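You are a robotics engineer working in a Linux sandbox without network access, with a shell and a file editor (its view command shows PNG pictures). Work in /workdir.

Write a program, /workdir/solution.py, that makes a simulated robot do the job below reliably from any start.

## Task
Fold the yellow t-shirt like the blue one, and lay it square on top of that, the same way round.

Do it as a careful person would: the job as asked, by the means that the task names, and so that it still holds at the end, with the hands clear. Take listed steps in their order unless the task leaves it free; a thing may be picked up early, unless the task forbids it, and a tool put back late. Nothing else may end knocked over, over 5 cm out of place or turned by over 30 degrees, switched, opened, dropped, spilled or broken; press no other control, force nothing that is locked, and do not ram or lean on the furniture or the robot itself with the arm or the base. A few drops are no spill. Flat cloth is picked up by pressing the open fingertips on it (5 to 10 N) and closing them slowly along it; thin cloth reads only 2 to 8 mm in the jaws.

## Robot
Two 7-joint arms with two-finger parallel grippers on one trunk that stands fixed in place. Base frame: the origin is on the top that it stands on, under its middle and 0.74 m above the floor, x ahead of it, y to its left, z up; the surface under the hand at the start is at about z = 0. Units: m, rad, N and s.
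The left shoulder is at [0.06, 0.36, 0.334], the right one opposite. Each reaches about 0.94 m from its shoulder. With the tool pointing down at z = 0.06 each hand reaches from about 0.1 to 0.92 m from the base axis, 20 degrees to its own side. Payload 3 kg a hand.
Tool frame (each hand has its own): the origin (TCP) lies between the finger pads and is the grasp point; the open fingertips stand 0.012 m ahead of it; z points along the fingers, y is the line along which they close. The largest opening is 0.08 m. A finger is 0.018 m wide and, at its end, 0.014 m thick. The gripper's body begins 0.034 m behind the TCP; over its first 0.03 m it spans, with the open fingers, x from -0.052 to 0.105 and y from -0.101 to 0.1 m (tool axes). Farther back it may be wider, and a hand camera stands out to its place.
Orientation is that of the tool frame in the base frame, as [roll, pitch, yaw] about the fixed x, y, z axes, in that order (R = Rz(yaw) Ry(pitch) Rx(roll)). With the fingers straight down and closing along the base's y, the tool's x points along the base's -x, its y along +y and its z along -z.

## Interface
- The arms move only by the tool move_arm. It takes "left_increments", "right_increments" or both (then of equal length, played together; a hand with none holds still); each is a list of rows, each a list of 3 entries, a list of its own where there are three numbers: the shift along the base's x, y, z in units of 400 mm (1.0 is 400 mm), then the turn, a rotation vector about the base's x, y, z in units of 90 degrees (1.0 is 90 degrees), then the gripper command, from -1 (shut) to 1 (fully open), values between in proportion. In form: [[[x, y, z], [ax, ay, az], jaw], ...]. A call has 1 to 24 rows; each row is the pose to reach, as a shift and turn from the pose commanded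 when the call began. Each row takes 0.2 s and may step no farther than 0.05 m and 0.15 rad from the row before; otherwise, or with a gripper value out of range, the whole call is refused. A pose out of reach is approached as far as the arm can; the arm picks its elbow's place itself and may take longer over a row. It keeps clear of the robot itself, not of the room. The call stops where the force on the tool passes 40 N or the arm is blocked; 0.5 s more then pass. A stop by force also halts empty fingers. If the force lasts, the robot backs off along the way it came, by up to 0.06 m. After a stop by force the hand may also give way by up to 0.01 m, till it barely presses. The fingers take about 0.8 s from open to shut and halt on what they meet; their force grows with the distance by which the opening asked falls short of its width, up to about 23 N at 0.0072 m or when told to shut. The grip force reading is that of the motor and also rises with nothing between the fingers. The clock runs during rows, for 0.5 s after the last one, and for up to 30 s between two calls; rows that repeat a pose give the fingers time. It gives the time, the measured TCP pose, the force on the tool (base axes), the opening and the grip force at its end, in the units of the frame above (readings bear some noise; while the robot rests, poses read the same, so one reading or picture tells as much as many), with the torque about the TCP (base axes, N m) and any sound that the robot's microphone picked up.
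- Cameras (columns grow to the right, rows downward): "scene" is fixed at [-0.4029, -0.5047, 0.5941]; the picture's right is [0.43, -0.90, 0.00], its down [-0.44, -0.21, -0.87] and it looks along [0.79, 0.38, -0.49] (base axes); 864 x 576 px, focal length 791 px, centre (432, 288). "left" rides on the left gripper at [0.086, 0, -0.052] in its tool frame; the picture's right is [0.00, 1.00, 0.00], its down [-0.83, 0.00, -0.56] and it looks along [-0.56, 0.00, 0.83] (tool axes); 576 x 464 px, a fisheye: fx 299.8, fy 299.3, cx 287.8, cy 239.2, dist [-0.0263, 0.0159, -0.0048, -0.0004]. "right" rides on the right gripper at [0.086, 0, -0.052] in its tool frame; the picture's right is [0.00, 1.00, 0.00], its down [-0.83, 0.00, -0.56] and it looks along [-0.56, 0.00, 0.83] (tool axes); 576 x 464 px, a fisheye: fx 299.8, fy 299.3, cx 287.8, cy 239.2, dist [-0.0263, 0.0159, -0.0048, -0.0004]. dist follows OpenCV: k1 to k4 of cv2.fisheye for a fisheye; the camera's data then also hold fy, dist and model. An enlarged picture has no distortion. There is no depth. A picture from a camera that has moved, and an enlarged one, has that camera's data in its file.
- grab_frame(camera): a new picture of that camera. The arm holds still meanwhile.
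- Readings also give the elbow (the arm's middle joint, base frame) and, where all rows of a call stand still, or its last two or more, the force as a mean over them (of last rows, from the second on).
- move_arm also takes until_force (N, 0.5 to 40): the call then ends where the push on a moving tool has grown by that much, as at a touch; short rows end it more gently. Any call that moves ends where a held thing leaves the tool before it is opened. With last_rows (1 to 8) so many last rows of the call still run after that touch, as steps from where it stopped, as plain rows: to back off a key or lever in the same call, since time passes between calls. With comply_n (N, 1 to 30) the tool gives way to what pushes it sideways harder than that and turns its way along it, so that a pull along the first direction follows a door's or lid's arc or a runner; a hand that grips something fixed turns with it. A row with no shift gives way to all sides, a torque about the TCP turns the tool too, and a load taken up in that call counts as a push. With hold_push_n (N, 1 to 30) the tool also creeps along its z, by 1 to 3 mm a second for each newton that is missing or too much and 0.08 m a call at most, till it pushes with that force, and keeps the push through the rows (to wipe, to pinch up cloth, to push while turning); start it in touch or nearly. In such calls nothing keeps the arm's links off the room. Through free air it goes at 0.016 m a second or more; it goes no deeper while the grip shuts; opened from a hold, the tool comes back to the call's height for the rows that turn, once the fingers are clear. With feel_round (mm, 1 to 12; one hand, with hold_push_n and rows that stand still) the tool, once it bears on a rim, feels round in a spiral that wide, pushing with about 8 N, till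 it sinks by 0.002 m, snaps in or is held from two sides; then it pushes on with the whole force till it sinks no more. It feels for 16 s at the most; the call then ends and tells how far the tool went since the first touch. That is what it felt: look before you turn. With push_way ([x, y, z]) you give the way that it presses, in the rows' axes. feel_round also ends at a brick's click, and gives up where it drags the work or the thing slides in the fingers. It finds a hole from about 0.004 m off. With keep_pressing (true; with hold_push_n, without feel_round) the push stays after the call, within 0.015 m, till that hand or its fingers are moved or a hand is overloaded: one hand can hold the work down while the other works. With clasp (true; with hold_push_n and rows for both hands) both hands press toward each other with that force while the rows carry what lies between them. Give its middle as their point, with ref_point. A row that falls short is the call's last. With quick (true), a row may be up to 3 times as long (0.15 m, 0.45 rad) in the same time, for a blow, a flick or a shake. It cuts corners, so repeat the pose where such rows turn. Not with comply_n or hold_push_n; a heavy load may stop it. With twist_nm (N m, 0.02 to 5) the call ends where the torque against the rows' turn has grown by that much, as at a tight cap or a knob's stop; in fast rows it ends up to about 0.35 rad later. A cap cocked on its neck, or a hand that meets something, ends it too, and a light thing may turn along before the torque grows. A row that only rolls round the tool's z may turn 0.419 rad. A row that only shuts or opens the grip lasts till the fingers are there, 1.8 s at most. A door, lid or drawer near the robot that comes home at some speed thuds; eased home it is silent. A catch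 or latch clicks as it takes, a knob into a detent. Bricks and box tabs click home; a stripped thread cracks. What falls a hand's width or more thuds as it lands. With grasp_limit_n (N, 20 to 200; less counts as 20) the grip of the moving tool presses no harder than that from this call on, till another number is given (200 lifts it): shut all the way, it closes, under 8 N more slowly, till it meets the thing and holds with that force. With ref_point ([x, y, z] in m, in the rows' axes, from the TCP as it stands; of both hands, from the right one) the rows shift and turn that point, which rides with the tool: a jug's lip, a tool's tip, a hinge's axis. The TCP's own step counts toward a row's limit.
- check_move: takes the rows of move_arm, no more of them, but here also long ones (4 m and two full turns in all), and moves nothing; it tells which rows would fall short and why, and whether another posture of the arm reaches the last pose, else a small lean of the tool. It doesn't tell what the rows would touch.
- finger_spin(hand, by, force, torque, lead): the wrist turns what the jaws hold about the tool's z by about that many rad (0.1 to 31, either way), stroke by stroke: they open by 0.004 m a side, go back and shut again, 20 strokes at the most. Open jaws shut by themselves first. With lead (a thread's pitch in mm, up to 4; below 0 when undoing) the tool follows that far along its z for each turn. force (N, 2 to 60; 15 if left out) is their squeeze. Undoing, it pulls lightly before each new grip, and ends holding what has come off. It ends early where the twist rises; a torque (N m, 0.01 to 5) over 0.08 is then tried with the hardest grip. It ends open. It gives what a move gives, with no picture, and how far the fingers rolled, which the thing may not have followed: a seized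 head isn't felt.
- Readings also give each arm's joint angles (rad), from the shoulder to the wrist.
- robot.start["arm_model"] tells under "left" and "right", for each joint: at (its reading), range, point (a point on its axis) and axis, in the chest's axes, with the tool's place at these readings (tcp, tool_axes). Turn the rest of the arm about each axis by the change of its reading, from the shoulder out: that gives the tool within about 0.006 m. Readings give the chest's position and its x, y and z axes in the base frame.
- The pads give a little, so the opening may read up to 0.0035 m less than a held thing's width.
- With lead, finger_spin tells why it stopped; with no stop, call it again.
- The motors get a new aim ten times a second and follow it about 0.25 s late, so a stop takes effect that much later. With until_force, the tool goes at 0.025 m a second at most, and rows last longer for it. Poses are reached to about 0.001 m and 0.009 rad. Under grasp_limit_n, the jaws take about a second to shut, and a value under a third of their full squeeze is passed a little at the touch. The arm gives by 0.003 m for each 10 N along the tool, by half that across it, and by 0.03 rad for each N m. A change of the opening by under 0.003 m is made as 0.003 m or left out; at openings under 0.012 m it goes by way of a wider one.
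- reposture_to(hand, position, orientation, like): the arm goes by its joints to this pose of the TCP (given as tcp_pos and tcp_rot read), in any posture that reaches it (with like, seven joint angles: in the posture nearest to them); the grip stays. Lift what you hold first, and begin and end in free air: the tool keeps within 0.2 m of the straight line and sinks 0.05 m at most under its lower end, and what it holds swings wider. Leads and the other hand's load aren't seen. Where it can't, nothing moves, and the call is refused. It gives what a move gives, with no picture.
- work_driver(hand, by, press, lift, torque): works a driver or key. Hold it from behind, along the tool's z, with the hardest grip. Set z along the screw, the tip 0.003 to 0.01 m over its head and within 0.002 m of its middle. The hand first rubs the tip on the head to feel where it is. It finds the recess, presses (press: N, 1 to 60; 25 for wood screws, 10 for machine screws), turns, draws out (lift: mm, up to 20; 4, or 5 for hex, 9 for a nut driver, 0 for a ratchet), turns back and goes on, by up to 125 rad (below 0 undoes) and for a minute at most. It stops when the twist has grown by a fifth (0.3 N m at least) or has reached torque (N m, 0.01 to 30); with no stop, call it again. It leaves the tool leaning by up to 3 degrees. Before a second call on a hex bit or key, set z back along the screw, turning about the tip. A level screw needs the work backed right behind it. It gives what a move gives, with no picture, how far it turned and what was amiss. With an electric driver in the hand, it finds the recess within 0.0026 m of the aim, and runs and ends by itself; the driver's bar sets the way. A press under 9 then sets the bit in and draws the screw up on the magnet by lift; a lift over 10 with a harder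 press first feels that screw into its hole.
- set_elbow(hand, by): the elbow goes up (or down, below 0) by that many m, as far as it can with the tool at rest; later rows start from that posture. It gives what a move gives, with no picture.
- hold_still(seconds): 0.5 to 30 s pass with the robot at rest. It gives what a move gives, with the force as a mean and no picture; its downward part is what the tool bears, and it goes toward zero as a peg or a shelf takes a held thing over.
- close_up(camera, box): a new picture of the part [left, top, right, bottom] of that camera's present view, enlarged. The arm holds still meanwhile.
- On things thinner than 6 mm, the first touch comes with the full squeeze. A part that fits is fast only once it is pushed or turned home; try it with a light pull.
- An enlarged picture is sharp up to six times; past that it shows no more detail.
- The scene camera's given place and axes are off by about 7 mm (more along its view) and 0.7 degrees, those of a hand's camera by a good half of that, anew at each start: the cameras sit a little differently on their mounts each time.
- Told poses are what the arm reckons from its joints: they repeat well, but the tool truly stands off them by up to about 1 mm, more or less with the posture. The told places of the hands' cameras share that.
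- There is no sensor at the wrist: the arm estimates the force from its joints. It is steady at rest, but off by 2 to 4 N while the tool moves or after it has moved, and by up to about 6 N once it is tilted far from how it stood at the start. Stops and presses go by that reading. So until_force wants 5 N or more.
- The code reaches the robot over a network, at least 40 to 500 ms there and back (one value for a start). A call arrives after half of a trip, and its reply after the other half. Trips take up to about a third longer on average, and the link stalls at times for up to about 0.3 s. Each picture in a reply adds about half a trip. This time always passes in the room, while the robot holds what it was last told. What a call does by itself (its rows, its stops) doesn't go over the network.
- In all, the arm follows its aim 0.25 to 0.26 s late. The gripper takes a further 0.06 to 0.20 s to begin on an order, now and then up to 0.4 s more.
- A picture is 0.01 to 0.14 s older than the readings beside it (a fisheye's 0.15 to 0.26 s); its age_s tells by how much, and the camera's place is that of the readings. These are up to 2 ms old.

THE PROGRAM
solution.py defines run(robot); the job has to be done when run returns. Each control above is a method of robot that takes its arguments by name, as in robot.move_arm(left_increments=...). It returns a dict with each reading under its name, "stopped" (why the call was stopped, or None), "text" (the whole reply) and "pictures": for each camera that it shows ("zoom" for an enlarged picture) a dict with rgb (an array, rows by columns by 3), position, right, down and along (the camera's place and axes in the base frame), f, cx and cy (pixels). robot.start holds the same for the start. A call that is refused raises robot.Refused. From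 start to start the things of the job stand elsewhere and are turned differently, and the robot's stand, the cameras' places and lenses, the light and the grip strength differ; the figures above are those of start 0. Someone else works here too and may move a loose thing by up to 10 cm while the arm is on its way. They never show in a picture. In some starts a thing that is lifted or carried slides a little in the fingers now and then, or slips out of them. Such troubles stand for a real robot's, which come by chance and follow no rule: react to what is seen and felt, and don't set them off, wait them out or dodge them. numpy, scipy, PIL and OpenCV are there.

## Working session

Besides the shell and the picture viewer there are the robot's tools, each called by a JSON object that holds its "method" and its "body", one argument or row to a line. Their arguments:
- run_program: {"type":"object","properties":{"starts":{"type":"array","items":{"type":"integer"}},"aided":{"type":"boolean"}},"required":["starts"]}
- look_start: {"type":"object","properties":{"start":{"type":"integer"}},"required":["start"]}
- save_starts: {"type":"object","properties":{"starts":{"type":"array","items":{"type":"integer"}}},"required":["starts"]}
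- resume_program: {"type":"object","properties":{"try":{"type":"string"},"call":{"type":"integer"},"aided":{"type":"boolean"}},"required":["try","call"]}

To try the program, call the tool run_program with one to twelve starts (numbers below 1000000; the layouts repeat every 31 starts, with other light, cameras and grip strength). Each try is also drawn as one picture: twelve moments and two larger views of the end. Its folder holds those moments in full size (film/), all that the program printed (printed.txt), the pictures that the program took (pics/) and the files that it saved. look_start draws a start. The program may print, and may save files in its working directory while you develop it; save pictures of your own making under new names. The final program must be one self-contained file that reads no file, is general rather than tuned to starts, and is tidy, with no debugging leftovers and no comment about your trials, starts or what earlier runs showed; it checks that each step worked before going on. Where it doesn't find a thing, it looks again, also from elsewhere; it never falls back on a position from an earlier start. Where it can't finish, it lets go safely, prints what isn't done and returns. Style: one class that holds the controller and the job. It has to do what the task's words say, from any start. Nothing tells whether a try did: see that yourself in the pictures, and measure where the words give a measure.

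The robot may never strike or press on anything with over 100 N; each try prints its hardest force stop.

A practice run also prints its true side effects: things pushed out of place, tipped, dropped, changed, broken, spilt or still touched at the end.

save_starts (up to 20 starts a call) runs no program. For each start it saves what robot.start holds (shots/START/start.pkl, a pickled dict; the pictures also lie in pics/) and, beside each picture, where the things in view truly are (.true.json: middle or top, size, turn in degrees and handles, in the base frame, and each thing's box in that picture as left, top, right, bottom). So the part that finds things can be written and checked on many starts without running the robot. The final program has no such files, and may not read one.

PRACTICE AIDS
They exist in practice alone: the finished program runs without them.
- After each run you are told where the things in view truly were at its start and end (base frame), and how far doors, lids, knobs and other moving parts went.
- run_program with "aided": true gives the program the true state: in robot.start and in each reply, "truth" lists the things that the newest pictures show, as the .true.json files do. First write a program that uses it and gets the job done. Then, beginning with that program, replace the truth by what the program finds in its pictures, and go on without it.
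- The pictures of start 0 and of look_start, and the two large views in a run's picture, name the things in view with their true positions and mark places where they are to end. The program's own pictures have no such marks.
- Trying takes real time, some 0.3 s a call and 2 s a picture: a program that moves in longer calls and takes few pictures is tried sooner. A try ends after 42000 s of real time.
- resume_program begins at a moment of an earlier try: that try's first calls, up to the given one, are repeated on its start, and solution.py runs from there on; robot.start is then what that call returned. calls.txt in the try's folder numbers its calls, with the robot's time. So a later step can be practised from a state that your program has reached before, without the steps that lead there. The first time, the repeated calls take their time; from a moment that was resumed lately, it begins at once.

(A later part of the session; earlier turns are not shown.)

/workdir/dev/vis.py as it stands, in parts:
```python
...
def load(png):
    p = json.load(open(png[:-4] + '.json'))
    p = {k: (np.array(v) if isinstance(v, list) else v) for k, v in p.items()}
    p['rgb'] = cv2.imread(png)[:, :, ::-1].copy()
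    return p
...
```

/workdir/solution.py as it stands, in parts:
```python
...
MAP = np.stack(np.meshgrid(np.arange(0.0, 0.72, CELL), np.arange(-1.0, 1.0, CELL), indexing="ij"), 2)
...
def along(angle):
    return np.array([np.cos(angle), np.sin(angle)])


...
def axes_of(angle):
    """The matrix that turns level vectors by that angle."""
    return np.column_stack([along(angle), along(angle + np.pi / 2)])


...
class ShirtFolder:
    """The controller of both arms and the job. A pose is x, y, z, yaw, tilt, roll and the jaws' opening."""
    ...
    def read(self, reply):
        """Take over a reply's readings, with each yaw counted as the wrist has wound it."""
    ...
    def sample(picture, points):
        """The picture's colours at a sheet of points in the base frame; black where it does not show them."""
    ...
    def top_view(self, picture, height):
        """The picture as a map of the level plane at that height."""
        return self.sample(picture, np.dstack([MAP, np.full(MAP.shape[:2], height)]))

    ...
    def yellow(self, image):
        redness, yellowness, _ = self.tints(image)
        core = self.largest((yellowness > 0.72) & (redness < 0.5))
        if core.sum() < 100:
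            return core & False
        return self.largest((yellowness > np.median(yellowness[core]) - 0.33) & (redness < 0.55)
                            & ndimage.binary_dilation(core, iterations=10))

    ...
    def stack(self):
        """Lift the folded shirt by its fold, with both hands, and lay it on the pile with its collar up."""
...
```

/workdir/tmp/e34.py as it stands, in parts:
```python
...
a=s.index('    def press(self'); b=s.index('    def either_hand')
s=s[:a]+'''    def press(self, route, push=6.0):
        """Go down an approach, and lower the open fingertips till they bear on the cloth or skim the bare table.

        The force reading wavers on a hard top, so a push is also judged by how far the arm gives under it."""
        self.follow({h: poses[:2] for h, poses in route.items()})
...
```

```bash
cd /workdir; grep -E "span=|STOP" runs/036_start107/log.txt runs/036_start99/log.txt runs/036_start93/log.txt | grep -B1 span= | grep -v '^--' | sed 's/q=\[[^]]*\]//g; s/runs.036_start//; s/.log.txt//' | cut -c1-250; cat dev/tips.py
```

```text
107:  76.4   699 STOP stopped in row 2 (right hand): the force on the tool changed by as much as was asked; the commanded pose now lies on the row's line, as far 
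107:  76.4   699 state l:[ 0.42   0.257  0.369 -1.386  0.     0.002] F[-0.4, -4.9, 2.2] w=0.0047  r:[ 0.419 -0.169  0.368  1.471  0.016 -0.004] F[-0.4, 3.9, 0.5] w=0.007  span=0.426
107: 190.7  1504 STOP stopped in row 4 (right hand): the force on the tool changed by as much as was asked; the commanded pose now lies on the row's line, as far 
107: 190.7  1504 state l:[ 0.42   0.243  0.37  -1.638  0.     0.004] F[1.3, -5.2, 0.1] w=0.0043  r:[ 0.42  -0.223  0.368  1.328  0.004 -0.001] F[-0.6, 3.3, -0.6] w=0.0066  span=0.466
107: 222.9  1748 STOP stopped in row 4 (right hand): the force on the tool changed by as much as was asked; the commanded pose now lies on the row's line, as far 
107: 222.9  1748 state l:[ 0.419  0.243  0.368 -1.222 -0.002 -0.006] F[0.1, -3.2, 1.1] w=0.0047  r:[ 0.42  -0.221  0.371  1.329 -0.002  0.002] F[-1.5, 3.2, -0.3] w=0.0066  span=0.465
107: 255.2  1926 STOP stopped in row 4 (right hand): the force on the tool changed by as much as was asked; the commanded pose now lies on the row's line, as far 
107: 255.2  1926 state l:[ 0.42   0.243  0.37  -1.222 -0.004 -0.001] F[-0.5, -5.4, 1.8] w=0.0047  r:[ 0.419 -0.226  0.368  1.629  0.012 -0.006] F[-1.2, 3.9, -0.9] w=0.0062  span=0.47
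99:  82.6   816 STOP stopped in row 2 (right hand): the force on the tool changed by as much as was asked; the commanded pose now lies on the row's line, as far 
99:  82.6   816 state l:[ 0.42   0.317  0.369  0.004 -0.003 -0.002] F[-0.1, -6.4, -2.1] w=0.005  r:[ 0.418 -0.11   0.368  1.889 -0.004 -0.001] F[-0.4, 3.7, 1.3] w=0.0065  span=0.426
99: 110.8  1000 STOP stopped in row 2 (right hand): the force on the tool changed by as much as was asked; the commanded pose now lies on the row's line, as far 
99: 110.8  1000 state l:[ 0.418  0.318  0.368 -2.273 -0.002 -0.002] F[0.4, -5.8, -0.5] w=0.0043  r:[ 0.42  -0.089  0.371  1.892 -0.01  -0.006] F[0.4, 5.7, -0.6] w=0.0062  span=0.407
99: 136.6  1157 STOP stopped in row 4 (right hand): the force on the tool changed by as much as was asked; the commanded pose now lies on the row's line, as far 
99: 136.6  1157 state l:[ 0.42   0.318  0.37  -1.999 -0.002  0.004] F[-0.4, -3.5, -1.4] w=0.0043  r:[ 0.42  -0.139  0.366  1.599  0.     0.002] F[0.1, 4.5, 0.0] w=0.0047  span=0.456
99: 171.9  1362 STOP stopped in row 3 (right hand): the force on the tool changed by as much as was asked; the commanded pose now lies on the row's line, as far 
99: 171.9  1362 state l:[ 0.421  0.321  0.367 -4.342 -0.007 -0.004] F[-0.2, -1.6, -1.8] w=0.0022  r:[ 0.42  -0.129  0.37   1.599  0.003 -0.006] F[-1.3, 0.9, 0.0] w=0.0043  span=0.45
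99: 204.8  1533 STOP stopped in row 6 (right hand): the force on the tool changed by as much as was asked; the commanded pose now lies on the row's line, as far 
99: 204.8  1533 state l:[ 0.42   0.318  0.37  -2.    -0.002  0.004] F[0.1, -4.2, -0.7] w=0.0022  r:[ 0.417 -0.181  0.365  1.627  0.     0.006] F[0.0, 4.0, -0.2] w=0.0047  span=0.499
99: 268.5  1813 STOP stopped in row 4 (right hand): the force on the tool changed by as much as was asked; the commanded pose now lies on the row's line, as far 
99: 268.5  1813 state l:[ 0.42   0.319  0.37  -0.004  0.003 -0.002] F[0.9, -4.1, -2.2] w=0.0034  r:[ 0.418 -0.158  0.364  1.399  0.003 -0.   ] F[-1.6, 2.2, -1.0] w=0.0043  span=0.476
99: 312.2  1988 STOP stopped in row 6 (right hand): the force on the tool changed by as much as was asked; the commanded pose now lies on the row's line, as far 
99: 312.2  1988 state l:[ 0.575  0.483  0.407  1.606  0.016 -0.421] F[-1.1, -3.2, -3.4] w=0.0031  r:[ 0.576  0.098  0.407  2.294  0.204 -0.121] F[-1.6, 2.1, -0.2] w=0.005  span=0.385
99: 352.9  2122 state l:[ 0.576  0.483  0.408  1.636  0.03  -0.409] F[-1.0, -1.5, -3.1] w=0.0043  r:[ 0.575  0.089  0.407  1.601  0.023 -0.412] F[-1.3, 2.8, 0.4] w=0.0047  span=0.394
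99: 393.5  2278 STOP stopped in row 6 (right hand): the force on the tool changed by as much as was asked; the commanded pose now lies on the row's line, as far 
99: 393.5  2278 state l:[ 0.576  0.482  0.408  1.603  0.03  -0.414] F[-0.8, -2.2, -3.0] w=0.0043  r:[ 0.575  0.096  0.408  1.581 -0.007 -0.416] F[-1.6, 2.0, 0.6] w=0.004  span=0.386
93:  94.0   825 state l:[ 0.42   0.255  0.368 -1.847  0.002  0.001] F[-0.1, -2.3, -1.6] w=0.0046  r:[ 0.42  -0.274  0.37   1.472 -0.003 -0.004] F[-2.5, 3.1, -0.8] w=0.0032  span=0.529
93: 156.6  1090 state l:[ 0.584  0.189  0.407  1.507 -0.024 -0.43 ] F[0.0, -1.8, -1.2] w=0.0042  r:[ 0.583 -0.206  0.41  -0.976 -0.162  0.214] F[-1.8, 1.2, -2.0] w=0.0038  span=0.395
93: 202.1  1271 state l:[ 0.583  0.189  0.408 -1.392 -0.085  0.375] F[0.3, -1.4, -0.3] w=0.0042  r:[ 0.584 -0.204  0.408  1.629  0.044 -0.404] F[0.2, 2.9, 0.5] w=0.0035  span=0.393
import sys,re,glob,os,json; sys.path[:0]=['/workdir/dev','/workdir']
import numpy as np, cv2, vis
from solution import *
x=ShirtFolder.__new__(ShirtFolder); ims=[]; R=.11; N=240
for r in sys.argv[1:]:
    d=f"/workdir/runs/{r.replace('_','_start')}"; ev=[]
    for l in open(d+'/log.txt'):
        if m:=re.search(r' length=([\d.]+)',l): ev.append([m[1],'',None])
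        elif (m:=re.search(r' span=([\d.]+)',l)) and float(m[1])>.4: ev[-1][1]=m[1]
        elif ' pinched' in l and ev and ev[-1][2] is None:
            ps=[np.array(p.split(),float) for p in re.findall(r'[lr]:\[([^]]*)\]',l)]; ev[-1][2]=min(ps,key=lambda p:p[2])
    fs=[f for f in sorted(glob.glob(d+'/pics/*t.png')) if .23<json.load(open(f[:-3]+'json'))['position'][2]<.335 and abs(json.load(open(f[:-3]+'json'))['position'][1])<.25 and json.load(open(f[:-3]+'json'))['along'][2]<-.9 and not os.path.basename(f).startswith('000')]
    for f,(L,s,p) in zip(fs,ev):
        if p is None: continue
        g=np.stack(np.meshgrid(p[0]+np.linspace(R,-R,N),p[1]+np.linspace(R,-R,N),indexing='ij'),2)
        im=np.ascontiguousarray(x.sample(vis.load(f),np.dstack([g,np.full(g.shape[:2],0.004)]))[...,::-1]); cv2.circle(im,(N//2,N//2),3,(0,0,255),-1)
        cv2.putText(im,f'{r} L{L} s{s}',(4,14),0,.5,(255,0,255),1); ims.append(im)
ims+=[ims[0]*0]*(-len(ims)%7)
cv2.imwrite('tmp/a.png',np.vstack([np.hstack(ims[i:i+7]) for i in range(0,len(ims),7)]))
```

```bash
cd /workdir; ls runs/036_start93/pics/*.png | tail -14; python - <<'E'
import cv2,numpy as np
ims=[]
for f in ['105/pics/157_scene','105/pics/164_scene']:
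    ims.append(cv2.imread(f'runs/036_start{f}.png'))
import glob
for f in sorted(glob.glob('runs/036_start93/pics/*scene.png'))[-2:]:
    ims.append(cv2.imread(f))
cv2.imwrite('tmp/a.png',np.vstack([np.hstack(ims[:2]),np.hstack(ims[2:])]))
E
```

```text
runs/036_start93/pics/156_left.png
runs/036_start93/pics/157_zoom.png
runs/036_start93/pics/170_left.png
runs/036_start93/pics/171_right.png
runs/036_start93/pics/172_scene.png
runs/036_start93/pics/177_left.png
runs/036_start93/pics/178_right.png
runs/036_start93/pics/179_scene.png
runs/036_start93/pics/184_right.png
runs/036_start93/pics/185_zoom.png
runs/036_start93/pics/194_right.png
runs/036_start93/pics/195_zoom.png
runs/036_start93/pics/208_right.png
runs/036_start93/pics/209_zoom.png
```

View /workdir/tmp/a.png

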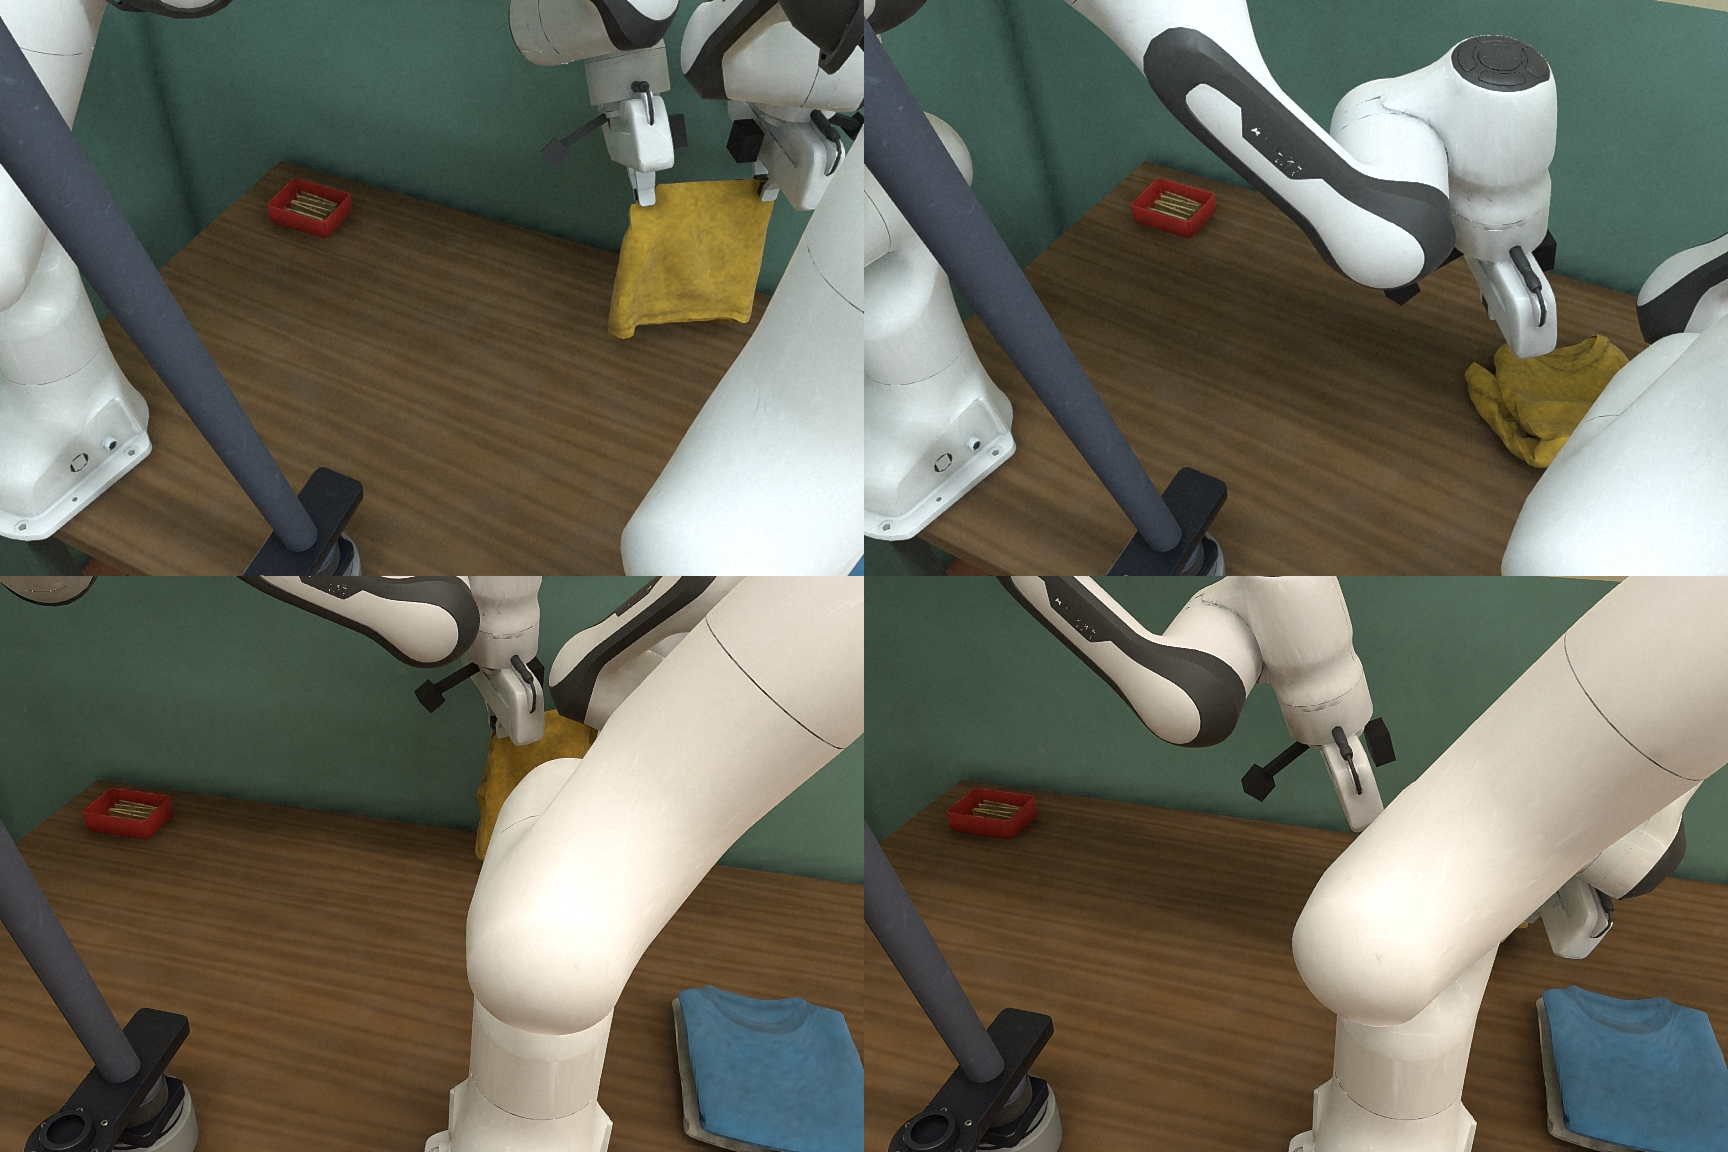

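```bash
cd /workdir; cat dev/side.py; cat dev/oncheck.py; cat dev/crop.py; for r in 032_start31 032_start42 032_start43 032_start45 033_start40 033_start47 033_start55 034_start37 034_start73 034_start90 034_start91 035_start104 035_start64 036_start105 036_start93 036_start95; do echo "$r $(grep -E ' lie ' runs/$r/log.txt | tail -1 | sed 's/.*shape=//; s/error.*//') $(grep -E ' strip ' runs/$r/log.txt | sed 's/.*box=//' | tr '\n' ' ') $(grep -E ' packet ' runs/$r/log.txt | sed 's/.*box=\[//; s/fill.*//' | awk '{print $4,$5,$6}' | tr '\n' '|')"; done
```

```text
"""last lie, and the following strip and packet pictures, in the lie's frame"""
import sys,re,pickle,os,glob; sys.path[:0]=['/workdir/dev','/workdir']
import numpy as np, cv2, vis
from solution import *
x=ShirtFolder.__new__(ShirtFolder); D=pickle.load(open('/workdir/tmp/necks.pkl','rb')); ims=[]; st=float(os.environ.get('ST',0.0013))
for n in sys.argv[1:]:
    f,lie,s=D[n][-1]; z=sorted(glob.glob(os.path.dirname(f)+'/*zoom.png')); i=z.index(f)
    for g in z[i:i+2]:
        p=vis.load(g)
        grid = np.stack(np.meshgrid(np.arange(-0.03, 0.47, st), np.arange(0.25, -0.15, -st)), 2)
        im=np.ascontiguousarray(x.sample(p, np.dstack([lie.collar + grid @ lie.frame, np.full(grid.shape[:2], .004)]))[...,::-1])
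        px=lambda q:np.round(np.column_stack([(q[:,0]+.03)/st,(0.25-q[:,1])/st])).astype(np.int32)
        cv2.polylines(im,[px((lie.corners-lie.collar)@lie.frame.T)],True,(255,255,0),1)
        cv2.putText(im,f'{n} {os.path.basename(g)[:3]}',(4,14),0,.5,(255,0,255),1); ims.append(im)
ims+=[ims[0]*0]*(-len(ims)%4)
cv2.imwrite('tmp/a.png',np.vstack([np.hstack(ims[i:i+4]) for i in range(0,len(ims),4)]))
"""evaluate the check's measures on all zoom pictures in which the yellow shirt lies on the pile"""
import sys,re; sys.path[:0]=['/workdir/dev','/workdir']
import numpy as np, cv2, glob, vis, os
from solution import *
np.set_printoptions(precision=3,suppress=True,linewidth=200)
class X(ShirtFolder):
    def __init__(s): pass
    def trace(s,*w,**k):
        k.pop('lines',0); print('   ',w[0],*(f'{a}={np.round(b,3)}' for a,b in k.items()))
    def look(s,height=.004): return s.p,s.yellow(s.top_view(s.p,height))
    def inspect(s,level):
        try: return super().inspect(level)
        except Mess: print('    not neat'); p,m=s.look(level+.01); return p,m,s.fit_box(m,s.collar)
ims=[]
for r in sys.argv[1:]:
    d=f"/workdir/runs/{r.replace('_','_start')}"; L=open(d+'/log.txt').read()
    v=np.array(re.findall(r'folding.* pile=\[([^]]*)\]',L)[-1].split(),float); x=X(); x.pile=Box(v[:2],*v[2:])
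    for f in sorted(glob.glob(d+'/pics/*zoom.png'))[-6:]:
        x.p=vis.load(f); m=x.look(.045)[1]
        if not m.any() or np.linalg.norm(MAP[m].mean(0)-v[:2])>.05: continue
        if getattr(x,'last',None) is not None and (m^x.last).sum()<60: continue
        x.last=m; x.collar=v[2]; print(r,os.path.basename(f))
        try: x.check(); print('    OK')
        except Mess as e: print('   ',e)
        R=.16; N=320; g=np.stack(np.meshgrid(np.linspace(R,-R,N),np.linspace(R,-R,N),indexing='ij'),2)@axes_of(v[2]).T+v[:2]
        im=np.ascontiguousarray(x.sample(x.p,np.dstack([g,np.full(g.shape[:2],0.045)]))[...,::-1]); cv2.putText(im,f'{r} {os.path.basename(f)[:3]}',(4,16),0,.55,(255,0,255),1)
        h=(np.array([v[4],v[3]])/2/R*N/2).astype(int); cv2.rectangle(im,tuple(N//2-h),tuple(N//2+h),(255,255,0),1); ims.append(im)
ims+=[ims[0]*0]*(-len(ims)%5)
cv2.imwrite('tmp/a.png',np.vstack([np.hstack(ims[i:i+5]) for i in range(0,len(ims),5)]))
"""crop.py out cols 'run_start:index,index' ... : rectified crops of zoom pictures around the yellow shirt"""
import sys; sys.path[:0]=['/workdir/dev','/workdir']
import numpy as np, cv2, glob, vis, os
from solution import *
x=ShirtFolder.__new__(ShirtFolder); ims=[]; cols=int(sys.argv[2]); R=float(os.environ.get('R',.16)); N=int(os.environ.get('N',400))
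for a in sys.argv[3:]:
    r,ks=a.split(':'); z=sorted(glob.glob(f"/workdir/runs/{r.replace('_','_start')}/pics/*zoom.png"))
    for k in map(int,ks.split(',')):
        p=vis.load(z[k]); m=x.yellow(x.top_view(p,.03)); c=MAP[m].mean(0) if m.any() else np.array([.3,0])
        g=np.stack(np.meshgrid(c[0]+np.linspace(R,-R,N),c[1]+np.linspace(R,-R,N),indexing='ij'),2)
        im=np.ascontiguousarray(x.sample(p,np.dstack([g,np.full(g.shape[:2],0.03)]))[...,::-1])
        cv2.putText(im,f'{r} {os.path.basename(z[k])[:3]}',(4,16),0,.55,(255,0,255),1); ims.append(im)
ims+=[ims[0]*0]*(-len(ims)%cols)
cv2.imwrite(sys.argv[1],np.vstack([np.hstack(ims[i:i+cols]) for i in range(0,len(ims),cols)]))
032_start31 [ 0.088  0.069  0.156  0.179  0.426  0.426 -0.066  0.905]  [0.351 0.03  1.584 0.419 0.171] over=0.004  0.206 0.176] over=0.006|0.206 0.176] over=0.007|0.214 0.192] over=0.012|
032_start42  515.1  2717 state TROUBLE square_up the shirt does not lie square on the pile l:[ 0.38   0.34   0.52  -0.002  0.347  0.   ] F[1.2, 0.4, -0.8] w=0.0777 q=[0.0, -0.5, 0.0, 2.0, 0.0, 1.9, 0.0] r:[ 0.392 -0.536  0.099 -2.564  0.031 -0.004] F[1.0, 0.3, -1.5] w=0.0248 q=[-0.0, 0.0, -0.4, 2.8, 0.1, 0.3, 2.0] [0.38  0.029 1.564 0.418 0.183] over=0.005  0.202 0.187] over=0.006|
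032_start43  375.2  2093 state TROUBLE check the shirt does not lie square on the pile l:[0.38  0.34  0.521 0.04  0.358 0.004] F[1.0, -0.3, 0.6] w=0.0799 q=[0.1, -0.5, -0.0, 2.0, 0.0, 2.0, 0.1] r:[ 0.421 -0.769  0.3   -0.001  0.571 -0.002] F[-0.7, 1.7, -0.1] w=0.0799 q=[-0.5, 0.3, -0.2, 1.8, -0.3, 1.5, -0.7] [0.371 0.024 1.545 0.415 0.182] over=0.006  0.204 0.187] over=0.01|0.21 0.192] over=0.008|
032_start45 [0.094 0.143 0.154 0.112 0.396 0.434 0.011 0.82 ]  [0.367 0.333 1.535 0.404 0.181] over=0.01  0.204 0.193] over=0.009|0.206 0.202] over=0.011|
033_start40 [0.087 0.094 0.149 0.136 0.424 0.43  0.026 0.825]  [ 0.305 -0.373 -1.686  0.415  0.161] over=0.008  0.202 0.165] over=0.005|0.223 0.169] over=0.01|
033_start47 [0.079 0.07  0.16  0.158 0.426 0.439 0.03  0.828]  [ 0.304 -0.365 -1.639  0.423  0.155] over=0.006  0.21 0.161] over=0.008|0.209 0.18 ]|
033_start55 [0.08  0.111 0.148 0.115 0.424 0.437 0.052 0.911]  [ 0.296 -0.386 -1.66   0.418  0.161] over=0.012  0.21 0.17 ]|0.206 0.204] over=0.017|
034_start37 [ 0.091  0.077  0.162  0.154  0.423  0.428 -0.082  0.784]  [0.357 0.342 1.553 0.414 0.163] over=0.005  0.21 0.166] over=0.005|0.204 0.198] over=0.013|
034_start73 [0.087 0.119 0.149 0.128 0.419 0.436 0.022 0.85 ]  [ 0.377 -0.069 -1.581  0.416  0.169] over=0.008  0.205 0.176] over=0.007|0.206 0.175] over=0.004|0.211 0.186] over=0.017|
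034_start90 [ 0.08   0.117  0.143  0.129  0.429  0.441 -0.202  1.056]  [ 0.36  -0.072 -1.564  0.425  0.175] over=0.008  0.204 0.189] over=0.011|0.225 0.194] over=0.01|
034_start91 [0.085 0.079 0.152 0.154 0.43  0.429 0.022 0.844]  [ 0.3   -0.373 -1.679  0.419  0.159] over=0.006  0.207 0.162] over=0.006|0.213 0.18 ]|
035_start104 [ 0.078  0.118  0.139  0.124  0.417  0.435 -0.078  0.852]  [ 0.371 -0.072 -1.559  0.416  0.172] over=0.004  0.204 0.186] over=0.011|0.233 0.195] over=0.02|
035_start64  420.2  3141 state TROUBLE check the shirt does not lie square on the pile l:[ 0.421  0.494  0.3   -0.002  0.569 -0.006] F[0.3, -1.0, 1.2] w=0.0782 q=[0.1, -0.1, -0.4, 2.2, -0.2, 1.6, -0.2] r:[ 0.38  -0.34   0.52  -0.004  0.351  0.002] F[2.7, -0.1, -0.6] w=0.078 q=[0.0, -0.5, 0.0, 2.0, 0.0, 1.9, 0.1] [ 0.311 -0.373 -1.624  0.42   0.169] over=0.005  0.207 0.172] over=0.008|0.207 0.174] over=0.009|0.228 0.183] over=0.011|
036_start105 [ 0.084  0.082  0.159  0.155  0.43   0.433 -0.101  0.812]  [0.348 0.041 1.585 0.423 0.164] over=0.004  0.21 0.174] over=0.009|0.21 0.198] over=0.017|
036_start93 [ 0.088  0.066  0.158  0.182  0.44   0.435 -0.022  0.92 ]  [0.368 0.025 1.561 0.431 0.172] over=0.005  0.206 0.181] over=0.01|0.207 0.179] over=0.011|0.223 0.218] over=0.036|
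036_start95 [0.093 0.109 0.155 0.135 0.429 0.438 0.073 0.526]  [ 0.329 -0.367 -1.645  0.427  0.171] over=0.008  0.205 0.173] over=0.014|0.22 0.136] over=0.026|
```

```bash
cd /workdir; cat > dev/flaps.py <<'E'
"""per carry: the strip's collar half (collar up, far side right) and the first look on the pile (mirrored so that the far side is right)"""
import sys,re; sys.path[:0]=['/workdir/dev','/workdir']
import numpy as np, cv2, glob, vis, os
from solution import *
x=ShirtFolder.__new__(ShirtFolder); ims=[]; N=int(os.environ.get('N',250)); R=.15
def crop(p,c,h,z,flip):
    g=np.stack(np.meshgrid(np.linspace(R,-R,N),np.linspace(R,-R,N)*flip,indexing='ij'),2)@axes_of(h).T+c
    im=x.sample(p,np.dstack([g,np.full(g.shape[:2],z)])).astype(float)
    return np.ascontiguousarray(np.clip(im*200/np.percentile(im[...,0],90),0,255).astype(np.uint8)[...,::-1])
for r in sys.argv[1:]:
    d=f"/workdir/runs/{r.replace('_','_start')}"; L=open(d+'/log.txt').read()
    v=np.array(re.findall(r'survey.* pile=\[([^]]*)\]',L.split('folding')[0])[-1].split(),float)
    s=np.array(re.findall(r'strip box=\[([^]]*)\]',L)[-1].split(),float); a=b=None
    for f in sorted(glob.glob(d+'/pics/*zoom.png')):
        p=vis.load(f); m=x.yellow(x.top_view(p,.006))
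        if not m.any(): continue
        c=MAP[m].mean(0)
        if np.linalg.norm(c-s[:2])<.008: a=p; b=None
        if a is not None and b is None and np.linalg.norm(c-v[:2])<.08: b=p
    flip=1 if s[2]>0 else -1
    i=crop(a,s[:2]+.1*along(s[2]),s[2],.012,flip); cv2.putText(i,r,(4,14),0,.5,(255,0,255),1)
    ims.append(np.vstack([i,crop(b,v[:2],v[2],.045,-flip) if b is not None else i*0]))
C=int(os.environ.get('C',6)); ims+=[ims[0]*0]*(-len(ims)%C)
cv2.imwrite('tmp/a.png',np.vstack([np.hstack(ims[i:i+C]) for i in range(0,len(ims),C)]))
E
C=8 N=240 python dev/flaps.py 032_31 032_42 032_43 032_45 033_40 033_47 033_55 034_37 034_73 034_90 034_91 035_104 035_64 036_105 036_93 036_95
```

```text
(no output)
```

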